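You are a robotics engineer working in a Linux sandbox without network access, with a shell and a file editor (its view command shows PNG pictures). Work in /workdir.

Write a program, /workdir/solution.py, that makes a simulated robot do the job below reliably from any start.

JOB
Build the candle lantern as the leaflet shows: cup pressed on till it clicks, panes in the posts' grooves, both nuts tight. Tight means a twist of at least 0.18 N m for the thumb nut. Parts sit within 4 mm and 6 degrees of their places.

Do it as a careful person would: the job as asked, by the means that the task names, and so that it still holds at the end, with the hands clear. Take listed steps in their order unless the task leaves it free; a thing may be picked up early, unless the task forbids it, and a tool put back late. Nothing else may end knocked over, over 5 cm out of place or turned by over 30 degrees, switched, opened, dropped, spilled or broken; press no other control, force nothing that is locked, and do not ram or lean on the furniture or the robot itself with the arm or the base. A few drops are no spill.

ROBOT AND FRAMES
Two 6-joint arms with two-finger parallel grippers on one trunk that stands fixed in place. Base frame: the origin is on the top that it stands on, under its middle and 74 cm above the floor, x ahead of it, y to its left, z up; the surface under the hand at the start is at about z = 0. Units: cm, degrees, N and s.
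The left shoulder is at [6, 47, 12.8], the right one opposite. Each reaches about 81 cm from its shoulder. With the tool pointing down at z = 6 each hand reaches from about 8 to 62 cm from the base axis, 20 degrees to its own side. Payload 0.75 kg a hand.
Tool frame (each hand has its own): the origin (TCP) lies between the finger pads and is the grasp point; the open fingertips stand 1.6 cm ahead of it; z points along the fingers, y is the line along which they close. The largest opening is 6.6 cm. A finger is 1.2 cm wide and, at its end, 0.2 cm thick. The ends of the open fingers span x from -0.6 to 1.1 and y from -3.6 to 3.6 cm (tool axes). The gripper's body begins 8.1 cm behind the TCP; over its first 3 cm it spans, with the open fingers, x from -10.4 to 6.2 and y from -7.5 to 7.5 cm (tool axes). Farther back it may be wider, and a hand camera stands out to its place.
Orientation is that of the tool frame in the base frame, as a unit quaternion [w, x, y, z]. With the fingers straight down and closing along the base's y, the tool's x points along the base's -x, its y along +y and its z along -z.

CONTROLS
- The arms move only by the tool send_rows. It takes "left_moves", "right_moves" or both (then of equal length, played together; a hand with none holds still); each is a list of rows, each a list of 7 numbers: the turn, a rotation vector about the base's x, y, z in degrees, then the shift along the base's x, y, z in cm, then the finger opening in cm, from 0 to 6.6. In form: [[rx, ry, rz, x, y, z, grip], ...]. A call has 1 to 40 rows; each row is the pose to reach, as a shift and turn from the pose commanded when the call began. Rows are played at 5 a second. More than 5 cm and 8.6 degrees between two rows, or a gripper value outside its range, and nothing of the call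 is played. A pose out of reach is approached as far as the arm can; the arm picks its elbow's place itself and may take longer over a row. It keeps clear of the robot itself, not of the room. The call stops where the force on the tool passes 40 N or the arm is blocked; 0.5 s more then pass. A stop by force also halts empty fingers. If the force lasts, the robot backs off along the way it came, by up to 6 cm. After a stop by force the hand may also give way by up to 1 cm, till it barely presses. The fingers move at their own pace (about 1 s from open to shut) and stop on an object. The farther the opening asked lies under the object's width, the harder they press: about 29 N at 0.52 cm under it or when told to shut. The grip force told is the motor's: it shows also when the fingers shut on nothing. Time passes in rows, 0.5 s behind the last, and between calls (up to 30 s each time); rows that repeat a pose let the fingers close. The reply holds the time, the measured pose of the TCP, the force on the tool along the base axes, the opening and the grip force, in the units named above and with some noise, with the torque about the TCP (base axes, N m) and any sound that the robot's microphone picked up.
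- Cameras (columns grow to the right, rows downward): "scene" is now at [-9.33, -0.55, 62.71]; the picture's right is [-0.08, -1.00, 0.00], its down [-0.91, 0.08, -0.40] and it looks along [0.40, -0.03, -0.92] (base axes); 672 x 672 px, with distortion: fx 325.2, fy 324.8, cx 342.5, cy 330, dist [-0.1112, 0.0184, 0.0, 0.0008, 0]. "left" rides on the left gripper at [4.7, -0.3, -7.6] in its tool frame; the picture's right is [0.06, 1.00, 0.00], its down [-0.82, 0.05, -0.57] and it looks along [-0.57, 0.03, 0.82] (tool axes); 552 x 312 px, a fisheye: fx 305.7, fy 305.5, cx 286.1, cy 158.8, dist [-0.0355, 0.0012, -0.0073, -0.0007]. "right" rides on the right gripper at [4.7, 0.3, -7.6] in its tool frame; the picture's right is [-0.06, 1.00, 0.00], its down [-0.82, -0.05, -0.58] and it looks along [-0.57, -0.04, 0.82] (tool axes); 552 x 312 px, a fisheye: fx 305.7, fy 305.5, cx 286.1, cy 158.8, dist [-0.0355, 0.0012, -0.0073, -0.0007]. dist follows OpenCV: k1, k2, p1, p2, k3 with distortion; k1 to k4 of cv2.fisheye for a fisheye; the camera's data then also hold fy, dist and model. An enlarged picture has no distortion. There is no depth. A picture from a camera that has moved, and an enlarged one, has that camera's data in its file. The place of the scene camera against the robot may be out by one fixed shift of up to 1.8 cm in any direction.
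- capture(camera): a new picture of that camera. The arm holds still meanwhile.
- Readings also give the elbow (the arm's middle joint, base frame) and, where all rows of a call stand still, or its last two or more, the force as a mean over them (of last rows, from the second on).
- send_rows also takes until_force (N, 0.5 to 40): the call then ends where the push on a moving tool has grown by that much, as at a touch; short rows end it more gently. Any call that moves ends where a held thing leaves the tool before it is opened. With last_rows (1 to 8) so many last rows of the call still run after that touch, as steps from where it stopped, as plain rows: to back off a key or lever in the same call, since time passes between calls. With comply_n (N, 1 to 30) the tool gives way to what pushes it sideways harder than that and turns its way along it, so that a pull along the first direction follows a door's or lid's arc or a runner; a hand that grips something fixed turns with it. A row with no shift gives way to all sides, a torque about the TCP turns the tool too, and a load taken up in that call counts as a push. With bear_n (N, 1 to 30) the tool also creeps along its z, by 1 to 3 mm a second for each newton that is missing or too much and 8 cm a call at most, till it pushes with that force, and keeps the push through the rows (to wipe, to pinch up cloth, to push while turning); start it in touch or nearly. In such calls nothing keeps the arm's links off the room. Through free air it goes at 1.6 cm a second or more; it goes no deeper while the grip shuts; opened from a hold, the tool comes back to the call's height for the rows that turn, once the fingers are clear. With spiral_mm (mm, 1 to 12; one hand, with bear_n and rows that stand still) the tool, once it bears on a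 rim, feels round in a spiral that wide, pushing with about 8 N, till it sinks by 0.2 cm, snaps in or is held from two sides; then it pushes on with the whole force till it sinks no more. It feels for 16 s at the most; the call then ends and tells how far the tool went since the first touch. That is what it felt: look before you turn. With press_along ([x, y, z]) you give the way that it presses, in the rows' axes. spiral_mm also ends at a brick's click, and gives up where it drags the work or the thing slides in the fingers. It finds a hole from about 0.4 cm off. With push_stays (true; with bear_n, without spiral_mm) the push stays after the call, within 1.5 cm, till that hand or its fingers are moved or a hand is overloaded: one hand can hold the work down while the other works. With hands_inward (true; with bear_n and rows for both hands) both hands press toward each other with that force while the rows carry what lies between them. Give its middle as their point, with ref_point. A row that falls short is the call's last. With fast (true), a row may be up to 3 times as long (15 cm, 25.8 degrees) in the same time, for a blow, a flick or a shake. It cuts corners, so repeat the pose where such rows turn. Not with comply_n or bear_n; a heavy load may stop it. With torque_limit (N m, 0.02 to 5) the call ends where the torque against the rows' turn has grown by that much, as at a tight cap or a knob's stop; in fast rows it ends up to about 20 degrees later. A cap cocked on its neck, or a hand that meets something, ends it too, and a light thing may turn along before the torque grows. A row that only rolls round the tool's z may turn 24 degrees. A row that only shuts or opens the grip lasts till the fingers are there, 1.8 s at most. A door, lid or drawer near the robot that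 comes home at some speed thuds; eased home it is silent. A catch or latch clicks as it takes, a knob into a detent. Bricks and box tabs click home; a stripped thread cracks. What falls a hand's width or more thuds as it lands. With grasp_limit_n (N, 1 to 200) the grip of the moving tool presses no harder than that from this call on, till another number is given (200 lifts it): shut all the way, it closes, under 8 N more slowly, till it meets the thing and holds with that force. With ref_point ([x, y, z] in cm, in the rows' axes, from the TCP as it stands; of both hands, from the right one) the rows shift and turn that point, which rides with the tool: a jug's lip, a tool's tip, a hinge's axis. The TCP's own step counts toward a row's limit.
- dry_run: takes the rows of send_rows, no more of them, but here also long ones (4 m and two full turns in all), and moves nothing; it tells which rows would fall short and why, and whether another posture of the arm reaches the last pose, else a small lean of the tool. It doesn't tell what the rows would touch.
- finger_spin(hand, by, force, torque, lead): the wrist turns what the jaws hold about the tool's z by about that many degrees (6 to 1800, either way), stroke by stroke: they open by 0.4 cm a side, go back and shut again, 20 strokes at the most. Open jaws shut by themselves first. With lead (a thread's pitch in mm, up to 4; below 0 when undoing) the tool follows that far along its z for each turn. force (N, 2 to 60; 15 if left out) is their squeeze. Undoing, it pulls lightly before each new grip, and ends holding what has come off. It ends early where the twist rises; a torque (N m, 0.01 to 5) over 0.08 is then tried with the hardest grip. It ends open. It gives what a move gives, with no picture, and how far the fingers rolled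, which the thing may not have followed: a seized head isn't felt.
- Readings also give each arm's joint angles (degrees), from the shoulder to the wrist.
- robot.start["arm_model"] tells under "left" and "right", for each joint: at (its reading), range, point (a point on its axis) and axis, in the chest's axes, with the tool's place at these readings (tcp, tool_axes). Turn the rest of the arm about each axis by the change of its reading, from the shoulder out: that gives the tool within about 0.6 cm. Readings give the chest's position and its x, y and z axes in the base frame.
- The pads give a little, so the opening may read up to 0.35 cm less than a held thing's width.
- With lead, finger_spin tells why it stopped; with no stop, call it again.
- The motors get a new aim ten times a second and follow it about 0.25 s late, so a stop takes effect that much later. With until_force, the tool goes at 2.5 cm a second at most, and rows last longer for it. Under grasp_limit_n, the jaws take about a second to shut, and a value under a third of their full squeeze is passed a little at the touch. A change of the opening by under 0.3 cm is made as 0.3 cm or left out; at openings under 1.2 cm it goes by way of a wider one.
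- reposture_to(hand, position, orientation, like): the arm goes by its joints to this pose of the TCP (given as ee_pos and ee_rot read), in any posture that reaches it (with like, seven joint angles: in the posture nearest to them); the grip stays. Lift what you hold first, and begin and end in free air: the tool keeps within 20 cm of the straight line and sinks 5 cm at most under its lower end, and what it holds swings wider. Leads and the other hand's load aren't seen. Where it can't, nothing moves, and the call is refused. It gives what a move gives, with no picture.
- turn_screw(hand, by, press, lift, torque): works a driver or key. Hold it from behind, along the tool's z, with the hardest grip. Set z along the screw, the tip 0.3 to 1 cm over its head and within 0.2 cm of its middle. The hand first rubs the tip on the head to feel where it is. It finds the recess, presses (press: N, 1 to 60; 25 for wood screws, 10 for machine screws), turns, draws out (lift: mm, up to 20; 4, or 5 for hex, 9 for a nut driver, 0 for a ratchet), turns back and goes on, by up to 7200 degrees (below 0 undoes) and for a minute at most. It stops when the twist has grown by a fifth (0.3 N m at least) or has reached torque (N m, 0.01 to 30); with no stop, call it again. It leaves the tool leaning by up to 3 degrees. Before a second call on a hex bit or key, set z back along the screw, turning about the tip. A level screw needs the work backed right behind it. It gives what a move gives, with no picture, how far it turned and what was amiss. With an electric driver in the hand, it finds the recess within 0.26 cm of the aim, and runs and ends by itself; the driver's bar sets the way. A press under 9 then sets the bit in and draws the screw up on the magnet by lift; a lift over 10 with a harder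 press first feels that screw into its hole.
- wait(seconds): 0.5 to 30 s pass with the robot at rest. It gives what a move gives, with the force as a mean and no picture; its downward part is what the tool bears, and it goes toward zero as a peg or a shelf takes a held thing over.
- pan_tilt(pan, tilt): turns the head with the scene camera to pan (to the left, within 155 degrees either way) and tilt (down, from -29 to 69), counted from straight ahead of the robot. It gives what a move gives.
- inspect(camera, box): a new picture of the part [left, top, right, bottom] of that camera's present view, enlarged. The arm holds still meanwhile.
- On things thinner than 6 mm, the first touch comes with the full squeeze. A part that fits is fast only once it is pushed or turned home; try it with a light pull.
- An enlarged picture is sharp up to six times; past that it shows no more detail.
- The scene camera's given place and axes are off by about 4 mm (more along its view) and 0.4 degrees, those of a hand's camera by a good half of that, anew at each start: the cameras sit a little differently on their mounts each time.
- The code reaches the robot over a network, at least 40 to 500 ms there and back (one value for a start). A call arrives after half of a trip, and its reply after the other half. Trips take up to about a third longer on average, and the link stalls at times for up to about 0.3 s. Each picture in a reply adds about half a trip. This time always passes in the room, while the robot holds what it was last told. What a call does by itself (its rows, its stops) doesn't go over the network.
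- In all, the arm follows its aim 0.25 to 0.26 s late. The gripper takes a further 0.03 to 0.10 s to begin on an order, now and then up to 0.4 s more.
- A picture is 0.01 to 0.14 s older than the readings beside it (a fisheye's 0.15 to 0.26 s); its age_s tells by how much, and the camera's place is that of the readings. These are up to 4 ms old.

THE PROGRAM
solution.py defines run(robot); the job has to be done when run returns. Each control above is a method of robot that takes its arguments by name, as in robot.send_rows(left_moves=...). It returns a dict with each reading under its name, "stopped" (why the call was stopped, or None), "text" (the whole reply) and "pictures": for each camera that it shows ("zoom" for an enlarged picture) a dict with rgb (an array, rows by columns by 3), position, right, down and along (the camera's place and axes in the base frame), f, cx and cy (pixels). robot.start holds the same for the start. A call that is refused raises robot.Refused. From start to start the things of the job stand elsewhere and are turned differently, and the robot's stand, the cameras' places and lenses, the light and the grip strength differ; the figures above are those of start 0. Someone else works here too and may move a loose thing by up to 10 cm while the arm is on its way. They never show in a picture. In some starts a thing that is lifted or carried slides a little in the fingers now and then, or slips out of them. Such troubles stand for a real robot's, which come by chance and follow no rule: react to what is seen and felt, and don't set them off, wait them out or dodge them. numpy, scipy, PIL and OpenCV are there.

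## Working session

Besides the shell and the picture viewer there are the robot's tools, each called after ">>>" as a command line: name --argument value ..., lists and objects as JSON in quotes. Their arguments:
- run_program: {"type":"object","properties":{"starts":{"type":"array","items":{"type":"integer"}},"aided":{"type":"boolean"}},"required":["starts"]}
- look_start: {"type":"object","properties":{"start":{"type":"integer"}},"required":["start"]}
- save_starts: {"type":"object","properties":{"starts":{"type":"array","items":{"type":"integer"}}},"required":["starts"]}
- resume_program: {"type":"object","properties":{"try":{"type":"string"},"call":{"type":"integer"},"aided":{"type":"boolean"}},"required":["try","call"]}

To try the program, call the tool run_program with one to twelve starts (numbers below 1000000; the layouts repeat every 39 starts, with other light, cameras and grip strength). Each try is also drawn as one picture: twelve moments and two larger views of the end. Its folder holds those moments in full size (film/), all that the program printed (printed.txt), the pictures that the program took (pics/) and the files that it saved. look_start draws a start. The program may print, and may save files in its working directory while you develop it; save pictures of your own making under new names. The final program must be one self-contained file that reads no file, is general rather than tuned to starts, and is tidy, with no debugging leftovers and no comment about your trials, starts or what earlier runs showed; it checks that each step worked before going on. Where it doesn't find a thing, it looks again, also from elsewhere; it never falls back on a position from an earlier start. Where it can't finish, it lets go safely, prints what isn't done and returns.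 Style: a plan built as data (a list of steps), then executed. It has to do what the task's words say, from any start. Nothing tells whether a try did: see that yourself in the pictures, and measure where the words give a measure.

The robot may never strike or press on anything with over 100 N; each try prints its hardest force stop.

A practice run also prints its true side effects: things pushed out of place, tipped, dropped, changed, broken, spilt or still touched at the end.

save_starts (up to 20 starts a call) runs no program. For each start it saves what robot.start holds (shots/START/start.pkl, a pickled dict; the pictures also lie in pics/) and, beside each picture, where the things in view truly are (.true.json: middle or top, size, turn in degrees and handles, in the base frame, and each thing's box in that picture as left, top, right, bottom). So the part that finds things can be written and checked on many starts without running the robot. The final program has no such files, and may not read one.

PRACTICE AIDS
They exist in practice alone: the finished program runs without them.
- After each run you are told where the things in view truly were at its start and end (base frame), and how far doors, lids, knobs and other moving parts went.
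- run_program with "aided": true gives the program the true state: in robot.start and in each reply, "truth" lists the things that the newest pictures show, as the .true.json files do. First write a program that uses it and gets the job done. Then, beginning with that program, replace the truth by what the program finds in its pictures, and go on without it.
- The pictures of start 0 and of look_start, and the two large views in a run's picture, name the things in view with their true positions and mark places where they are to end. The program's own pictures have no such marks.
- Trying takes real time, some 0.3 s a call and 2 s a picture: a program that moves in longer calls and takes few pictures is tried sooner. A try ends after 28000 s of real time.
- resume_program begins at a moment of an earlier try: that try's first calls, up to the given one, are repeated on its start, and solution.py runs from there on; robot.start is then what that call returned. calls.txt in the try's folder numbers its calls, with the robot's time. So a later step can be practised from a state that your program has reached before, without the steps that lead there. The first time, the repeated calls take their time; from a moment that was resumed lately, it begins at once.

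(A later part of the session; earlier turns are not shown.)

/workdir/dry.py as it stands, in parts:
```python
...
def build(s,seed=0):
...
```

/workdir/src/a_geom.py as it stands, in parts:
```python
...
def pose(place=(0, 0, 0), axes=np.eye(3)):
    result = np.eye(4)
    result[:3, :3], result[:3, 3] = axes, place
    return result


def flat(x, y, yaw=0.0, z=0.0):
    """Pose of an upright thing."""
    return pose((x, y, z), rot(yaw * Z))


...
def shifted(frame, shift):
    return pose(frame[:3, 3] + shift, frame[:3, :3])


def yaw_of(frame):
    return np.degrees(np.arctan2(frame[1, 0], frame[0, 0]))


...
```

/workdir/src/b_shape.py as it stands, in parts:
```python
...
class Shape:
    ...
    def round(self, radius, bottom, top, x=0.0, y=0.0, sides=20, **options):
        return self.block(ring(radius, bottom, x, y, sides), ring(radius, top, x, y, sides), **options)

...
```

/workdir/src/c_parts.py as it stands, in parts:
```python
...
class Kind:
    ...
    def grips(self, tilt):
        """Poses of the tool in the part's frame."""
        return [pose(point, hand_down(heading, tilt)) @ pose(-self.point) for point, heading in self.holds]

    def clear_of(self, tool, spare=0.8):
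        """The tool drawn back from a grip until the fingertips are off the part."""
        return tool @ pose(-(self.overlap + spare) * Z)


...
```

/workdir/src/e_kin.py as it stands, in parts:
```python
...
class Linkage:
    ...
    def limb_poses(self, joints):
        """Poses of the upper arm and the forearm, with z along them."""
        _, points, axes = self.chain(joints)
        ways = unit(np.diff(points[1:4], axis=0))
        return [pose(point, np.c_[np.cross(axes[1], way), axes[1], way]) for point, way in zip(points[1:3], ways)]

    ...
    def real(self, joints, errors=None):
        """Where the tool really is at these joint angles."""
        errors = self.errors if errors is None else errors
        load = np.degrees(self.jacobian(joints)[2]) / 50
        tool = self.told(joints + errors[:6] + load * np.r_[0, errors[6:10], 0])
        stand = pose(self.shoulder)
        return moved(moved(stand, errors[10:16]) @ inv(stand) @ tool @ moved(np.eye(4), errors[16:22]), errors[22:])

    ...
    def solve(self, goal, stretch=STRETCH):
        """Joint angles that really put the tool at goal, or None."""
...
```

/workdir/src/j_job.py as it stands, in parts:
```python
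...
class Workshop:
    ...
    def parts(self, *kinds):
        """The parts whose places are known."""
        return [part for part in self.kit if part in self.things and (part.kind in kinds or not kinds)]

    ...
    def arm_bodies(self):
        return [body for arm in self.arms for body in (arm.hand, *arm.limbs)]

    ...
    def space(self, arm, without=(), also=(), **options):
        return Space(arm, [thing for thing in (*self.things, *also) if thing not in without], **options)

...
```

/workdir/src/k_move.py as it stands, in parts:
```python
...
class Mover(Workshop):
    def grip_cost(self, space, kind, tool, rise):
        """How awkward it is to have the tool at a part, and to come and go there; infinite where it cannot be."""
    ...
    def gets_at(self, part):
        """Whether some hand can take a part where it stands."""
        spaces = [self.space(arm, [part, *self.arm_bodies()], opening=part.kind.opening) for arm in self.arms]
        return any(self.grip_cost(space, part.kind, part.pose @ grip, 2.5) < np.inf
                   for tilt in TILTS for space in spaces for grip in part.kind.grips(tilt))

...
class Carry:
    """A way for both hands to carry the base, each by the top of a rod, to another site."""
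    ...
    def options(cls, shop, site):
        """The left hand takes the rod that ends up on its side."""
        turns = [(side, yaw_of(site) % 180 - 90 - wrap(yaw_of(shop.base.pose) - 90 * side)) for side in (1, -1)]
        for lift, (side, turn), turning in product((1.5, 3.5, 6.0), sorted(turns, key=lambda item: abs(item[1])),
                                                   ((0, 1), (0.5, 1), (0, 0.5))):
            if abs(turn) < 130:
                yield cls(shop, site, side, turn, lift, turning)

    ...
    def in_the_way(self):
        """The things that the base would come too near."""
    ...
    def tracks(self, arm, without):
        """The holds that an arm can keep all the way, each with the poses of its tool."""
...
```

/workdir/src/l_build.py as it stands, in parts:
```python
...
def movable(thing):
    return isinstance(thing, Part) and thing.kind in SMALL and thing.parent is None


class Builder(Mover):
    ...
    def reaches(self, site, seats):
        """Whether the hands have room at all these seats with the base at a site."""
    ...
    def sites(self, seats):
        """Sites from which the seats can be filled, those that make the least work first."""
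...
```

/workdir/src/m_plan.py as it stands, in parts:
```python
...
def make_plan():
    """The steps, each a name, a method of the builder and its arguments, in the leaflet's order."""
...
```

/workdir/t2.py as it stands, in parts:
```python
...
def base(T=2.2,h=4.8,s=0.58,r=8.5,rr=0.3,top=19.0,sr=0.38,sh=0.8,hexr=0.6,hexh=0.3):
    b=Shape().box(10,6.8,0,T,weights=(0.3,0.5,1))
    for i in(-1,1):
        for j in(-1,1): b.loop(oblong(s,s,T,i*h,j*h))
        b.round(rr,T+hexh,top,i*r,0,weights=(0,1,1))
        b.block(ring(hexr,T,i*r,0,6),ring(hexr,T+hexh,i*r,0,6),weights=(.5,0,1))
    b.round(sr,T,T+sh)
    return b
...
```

View /workdir/shots/4/pics/000_scene.png

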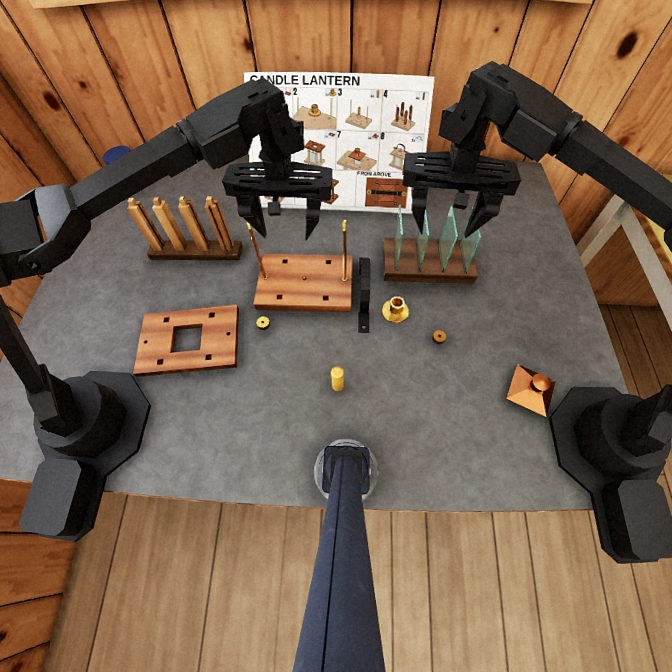

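```bash
cd /workdir && cat > t27.py <<'E'
from dry import *
s=int(sys.argv[1]); b=build(s,int(sys.argv[2]) if len(sys.argv)>2 else 0)
def near(sp,arm,j):
    tool=sp.linkage.real(j)
    mv=[('hand',sp.hand,tool)]+[('limb',l.shape,f) for l,f in zip(arm.limbs,sp.linkage.limb_poses(j))]
    return [(n,t.name,round(g,2)) for n,s,f in mv for t in b.things if t not in b.arm_bodies() and t is not part and not(n=='limb' and t is arm.pedestal) and (g:=gap(s,f,t.shape,t.pose))<1]
part=b.parts(STRAP)[0]
for arm in b.arms:
    sp=b.space(arm,[part,*b.arm_bodies()],opening=part.kind.opening)
    for tilt in TILTS+(-42,55):
        for g in part.kind.grips(tilt):
            tool=part.pose@g; J=[arm.linkage.solve(f) for f in (tool,part.kind.clear_of(tool),shifted(tool,2.5*Z))]
            print(arm.side,tilt,[None if j is None else near(sp,arm,j) for j in J],J[0],b.grip_cost(sp,part.kind,tool,2.5))
E
python t27.py 4 0 | cut -c1-250
```

```text
left 0 [None, None, None] None inf
left 0 [None, None, None] None inf
left 15 [[('hand', 'base', np.float64(0.7))], [], [('hand', 'base', np.float64(0.72))]] [-62.47  47.27  45.81  13.47  80.13 -64.  ] 1.637592550310878
left 15 [None, None, None] None inf
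left -15 [None, None, None] None inf
left -15 [[('hand', 'base', np.float64(0.6))], [], [('hand', 'base', np.float64(0.62))]] [-62.91  46.58  47.35  13.56  79.4  115.37] 2.158713364648856
left 30 [[], [], []] [-67.1   42.07  59.24  29.59  68.87 -75.57] 1.4131844292878684
left 30 [None, None, None] None inf
left -30 [None, None, None] None inf
left -30 [[], [], []] [-67.52  41.79  60.24  29.79  68.44 103.66] 1.6958589205320387
left 42 [[], [], []] [-70.57  40.63  66.71  44.46  64.28 -87.67] 1.9429109633939938
left 42 [None, None, None] None inf
left -42 [None, None, None] None inf
left -42 [[], [], []] [-70.95  40.59  67.45  44.71  64.04  91.49] 2.0131548983135565
left 55 [[], [], []] [ -73.79   41.3    72.39   61.15   63.9  -101.73] 2.8259222037917615
left 55 [None, None, None] None inf
right 0 [[('hand', 'base', np.float64(-1.32))], [('hand', 'base', np.float64(-0.86))], [('hand', 'base', np.float64(-0.55))]] [54.88 41.62 55.05  0.   83.33 54.88] inf
right 0 [[('hand', 'base', np.float64(-0.84))], [('hand', 'base', np.float64(-0.84))], [('hand', 'base', np.float64(-0.55))]] [  55.32   40.86   56.42    0.     82.72 -124.68] inf
right 15 [[('hand', 'base', np.float64(0.7))], [], [('hand', 'base', np.float64(0.72))]] [ 59.69  35.06  67.99 -13.77  69.8   63.65] 1.6403132809248264
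right 15 [[('hand', 'base', np.float64(-1.32))], None, None] [  50.97   50.92   38.94   11.76   99.52 -128.03] inf
right -15 [None, None, None] None inf
right -15 [[('hand', 'base', np.float64(0.6))], [], [('hand', 'base', np.float64(0.62))]] [  60.16   34.6    69.05  -13.88   69.33 -115.72] 2.165649124992624
right 30 [[], [], []] [ 64.65  31.54  78.03 -31.26  60.54  77.95] 1.4747376945112707
right 30 [None, None, None] None inf
right -30 [None, None, None] None inf
right -30 [[], [], []] [  65.11   31.37   78.85  -31.51   60.22 -101.24] 1.7326651234485728
right 42 [[], [], []] [ 68.41  30.86  84.29 -47.6   57.41  92.51] 2.1125994735983427
right 42 [None, None, None] None inf
right -42 [None, None, None] None inf
right -42 [[], [], []] [ 68.83  30.9   84.92 -47.91  57.23 -86.6 ] 2.132518376893774
right 55 [[], [], []] [ 71.94  32.2   89.28 -65.4   58.93 108.8 ] 3.1372058202051756
right 55 [None, None, None] None inf
```

```bash
cd /workdir && export OMP_NUM_THREADS=1 OPENBLAS_NUM_THREADS=1; (timeout 500 python t24.py 4 0 > o1.txt 2>&1 &  timeout 500 python t24.py 4 1 > o2.txt 2>&1; wait); cut -c1-900 o1.txt; cut -c1-900 o2.txt; cat dry_1.txt | cut -c1-300 | head
```

```text
["CARRY 3.3 [19.  5.] 75.0 -15 1.5 [(0, 35), (0, 35)] ['strap', 'candle', 'nut']", 'SHIFT candle left 0.8 [16.  2.] [ 8. 18.]', 'SHIFT strap right 2.9 [37. -3.] [ 36. -30.]', 'SHIFT nut right 4.8 [28. 18.] [ 24. -28.]', 'WAY cup right 1.4', 'WAY candle left 0.8', 'WAY post 1 left 1.3', 'WAY post 4 left 1.1', 'WAY post 2 left 1.0', 'WAY post 3 left 0.9', 'CARRY 0.7 [16. -6.] 45.0 -30 1.5 [(0, 35), (0, 35)] []', 'WAY pane 2 right 3.5', 'WAY pane 3 right 1.4', 'WAY pane 1 right 1.4', 'WAY pane 4 right 3.8', 'WAY top frame left 1.0', 'WAY hood right 0.8', 'WAY strap right 1.1', 'WAY nut 2 right 1.8', 'WAY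 nut 1 right 2.1']
slide pane 1 in the base cannot be brought within reach
['WAY cup left 2.9', 'WAY candle left 0.8', 'WAY post 1 left 2.1', 'WAY post 4 left 1.2', 'WAY post 2 left 1.0', 'WAY post 3 left 1.2']
left [ 45.5  -24.45   0.5 ] [inf inf] [inf inf]
right [ 45.5  -24.45   0.5 ] [0.59 1.25] [inf inf]
left [ 45.5  -19.45   0.5 ] [inf inf] [inf inf]
right [ 45.5  -19.45   0.5 ] [0.6 1.2] [inf inf]
left [ 45.5  -14.45   0.5 ] [inf inf] [inf inf]
right [ 45.5  -14.45   0.5 ] [0.61 1.16] [inf inf]
left [45.5  -9.45  0.5 ] [inf inf] [inf inf]
right [45.5  -9.45  0.5 ] [ inf 1.12] [inf inf]
20 ok 24s lrllllrrrrlrrrr max (3.4, 'pane') | CARRY 1.3 [19. 5.] 135.0 59 6.0 [(0, 35), (0, 35)] [] | CARRY 0.8 [19. -7.] 30.0 -105 1.5 [(0, 35), (0, 35)] [] | span 70 | span 70
4 FAIL slide pane 1 in: the base cannot be brought within reach 26s llllll max (2.9, 'cup') | 
12 ok 24s llllllrrrrlrrrr max (3.8, 'pane') | CARRY 0.3 [34. 13.] 165.0 73 1.5 [(0, 35), (0, 52)] [] | CARRY 1.7 [16. -6.] 45.0 60 1.5 [(0, 35), (0, 52)] ['hood'] | SHIFT hood right 1.5 [27. -2.] [ 32. -16.] | span 70 | span 70
33 ok 31s llllllrrrrlrrrr max (3.5, 'pane') | CARRY 1.5 [32.5 12. ] 165.0 2 1.5 [(0, 35), (0, 52)] [] | SHIFT candle right 1.4 [ 8. -21.] [ 8. 10.] | CARRY 3.6 [16. -6.] 45.0 60 1.5 [(0, 35), (0, 52)] ['hood', 'nut', 'nut'] | SHIFT hood right 0.8 [ 13. -12.] [ 26. -22.] | SHIFT nut right 0.8 [15. -5
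37 ok 23s llllllrrrrlrrrr max (3.4, 'pane') | CARRY 0.3 [32.5 12. ] 165.0 -3 1.5 [(0, 35), (0, 52)] [] | CARRY 1.8 [17.5 -6. ] 165.0 0 1.5 [(0, 35), (-25, 52)] ['nut'] | SHIFT nut right 0.8 [ 17. -11.] [ 24. -22.]
34 ok 28s llllllrrrrlrrrr max (3.8, 'pane') | CARRY 0.3 [34. 13.] 165.0 36 1.5 [(0, 35), (0, 52)] [] | CARRY 1.7 [16. -6.] 45.0 60 1.5 [(0, 35), (0, 52)] ['hood'] | SHIFT hood right 1.2 [28. -4.] [ 32. -22.] | span 70 | span 70
26 ok 26s llllllrrrrlrrrr max (3.8, 'pane') | CARRY 1.3 [38.5 17. ] 120.0 26 1.5 [(0, 35), (0, 52)] ['nut'] | SHIFT nut left 1.8 [30. 12.] [34. -8.] | CARRY 0.8 [16. -6.] 45.0 -75 1.5 [(0, 35), (0, 52)] [] | SHIFT nut left 1.7 [53. 6.] [36. -6.] | span 70 | span 70
0 ok 21s lrllllrrrrlrrrr max (3.5, 'pane') | CARRY 1.8 [16. -7.] 45.0 40 1.5 [(0, 35), (0, 35)] ['nut'] | SHIFT nut right 0.8 [12. -4.] [ 16. -24.] | span 70 | span 70
18 ok 38s llllllrrrrlrrrr max (3.4, 'pane') | CARRY 2.9 [32.5 10. ] 30.0 43 3.5 [(-25, 52), (0, 35)] ['candle'] | SHIFT candle left 0.8 [21. 1.] [14. 12.] | SHIFT cup right 4.3 [ 50. -10.] [10. 20.] | CARRY 1.8 [19. -7.] 30.0 0 1.5 [(0, 35), (0, 35)] ['nut'] | SHIFT nut right 0.8 [15. 2.] [ 36. -10.
2 ok 26s rlllllrrrrlrrrr max (3.5, 'pane') | SHIFT candle right 2.7 [ 47. -21.] [12. 12.] | CARRY 1.8 [16. -6.] 45.0 46 1.5 [(0, 35), (0, 35)] ['hood'] | SHIFT hood right 1.2 [ 28. -15.] [ 26. -20.] | span 70 | span 70
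```

```bash
cd /workdir && export OMP_NUM_THREADS=1 OPENBLAS_NUM_THREADS=1; cat > t28.py <<'E'
from dry import *
s=int(sys.argv[1]); b=build(s,int(sys.argv[2]))
for name,action,*args in make_plan()[2:]:
    if name.startswith('slide'): break
    action(b,*args) if name!="find the hidden parts" else None
seats=args[1]
print(b.base.place,[(p.name,b.gets_at(p)) for p in b.parts() if movable(p)])
for site in list(islice(b.sites(seats),2))+[flat(24,1,90),flat(32,6,90)]:
    print('site',site[:2,3],yaw_of(site),b.reaches(site,seats))
    for c in islice(Carry.options(b,site),3):
        w=c.in_the_way(); print(c.turn,c.lift,[t.name for t in w],[[h for h,_ in c.tracks(a,w)] for a in b.arms])
E
python t28.py 4 1
```

```text
[38.7 10.   0. ] [('hood', True), ('strap', False), ('nut', True), ('nut', True)]
site [19. -7.] 29.999999999999996 True
-60.0 1.5 ['strap', 'nut'] [[(0, 35), (-25, 35), (25, 35), (0, 22), (-25, 22), (25, 22), (-25, 52), (25, 52), (-25, 68)], [(0, 35), (-25, 35), (25, 35), (0, 22), (-25, 52), (25, 52), (-25, 68), (25, 68)]]
-60.0 1.5 ['strap', 'nut'] [[(0, 35), (-25, 35), (25, 35), (0, 22), (-25, 22), (25, 22), (-25, 52), (25, 52), (-25, 68)], [(0, 35), (-25, 35), (25, 35), (0, 22), (-25, 52), (25, 52), (-25, 68), (25, 68)]]
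-60.0 1.5 ['strap'] [[(0, 35), (-25, 35), (25, 35), (0, 22), (-25, 22), (25, 22), (-25, 52), (25, 52), (-25, 68)], [(0, 35), (-25, 35), (25, 35), (0, 22), (-25, 52), (25, 52), (-25, 68), (25, 68)]]
site [16. -6.] 45.0 True
-45.0 1.5 ['strap', 'nut'] [[(0, 35), (-25, 35), (25, 35), (0, 22), (-25, 22), (25, 22), (-25, 52), (25, 52), (-25, 68)], [(0, 35), (-25, 35), (25, 35), (0, 22), (-25, 52), (25, 52), (-25, 68), (25, 68)]]
-45.0 1.5 ['strap', 'nut'] [[(0, 35), (-25, 35), (25, 35), (0, 22), (-25, 22), (25, 22), (-25, 52), (25, 52), (-25, 68)], [(0, 35), (-25, 35), (25, 35), (0, 22), (-25, 52), (25, 52), (-25, 68), (25, 68)]]
-45.0 1.5 ['strap', 'nut'] [[(0, 35), (-25, 35), (25, 35), (0, 22), (-25, 22), (25, 22), (-25, 52), (25, 52), (-25, 68)], [(0, 35), (-25, 35), (25, 35), (0, 22), (-25, 52), (25, 52), (-25, 68), (25, 68)]]
site [24.  1.] 90.0 False
0.0 1.5 ['strap', 'nut'] [[(0, 35), (-25, 35), (25, 35), (0, 22), (-25, 22), (25, 22), (-25, 52), (25, 52), (-25, 68), (25, 68)], [(0, 35), (-25, 35), (25, 35), (0, 22), (-25, 52), (25, 52), (-25, 68), (25, 68)]]
0.0 1.5 ['strap', 'nut'] [[(0, 35), (-25, 35), (25, 35), (0, 22), (-25, 22), (25, 22), (-25, 52), (25, 52), (-25, 68), (25, 68)], [(0, 35), (-25, 35), (25, 35), (0, 22), (-25, 52), (25, 52), (-25, 68), (25, 68)]]
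0.0 1.5 ['strap', 'nut'] [[(0, 35), (-25, 35), (25, 35), (0, 22), (-25, 22), (25, 22), (-25, 52), (25, 52), (-25, 68), (25, 68)], [(0, 35), (-25, 35), (25, 35), (0, 22), (-25, 52), (25, 52), (-25, 68), (25, 68)]]
site [32.  6.] 90.0 False
0.0 1.5 ['strap', 'nut'] [[(0, 35), (-25, 35), (25, 35), (0, 22), (-25, 22), (25, 22), (-25, 52), (25, 52), (-25, 68), (25, 68)], [(0, 35), (-25, 35), (25, 35), (0, 22), (0, 52), (-25, 52), (25, 52), (-25, 68), (25, 68)]]
0.0 1.5 ['strap', 'nut'] [[(0, 35), (-25, 35), (25, 35), (0, 22), (-25, 22), (25, 22), (-25, 52), (25, 52), (-25, 68), (25, 68)], [(0, 35), (-25, 35), (25, 35), (0, 22), (0, 52), (-25, 52), (25, 52), (-25, 68), (25, 68)]]
0.0 1.5 ['strap', 'nut'] [[(0, 35), (-25, 35), (25, 35), (0, 22), (-25, 22), (25, 22), (-25, 52), (25, 52), (-25, 68), (25, 68)], [(0, 35), (-25, 35), (25, 35), (0, 22), (0, 52), (-25, 52), (25, 52), (-25, 68), (25, 68)]]
```

```bash
cd /workdir && ls runs/034_start44/ov | tail -12 && python - <<'E'
import cv2,numpy as np
a=[cv2.imread('runs/034_start44/ov/%s.jpg'%n) for n in ('1225','1229')]
print([x.shape for x in a])
h=max(x.shape[0] for x in a)
cv2.imwrite('pics/m.png',np.hstack([np.pad(x,((0,h-x.shape[0]),(0,0),(0,0))) for x in a]))
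E
```

```text
1080.jpg
1142.jpg
1165.jpg
1169.jpg
1201.jpg
1211.jpg
1225.jpg
1229.jpg
1232.jpg
1235.jpg
1238.jpg
1241.jpg
[(672, 1344, 3), (672, 672, 3)]
```

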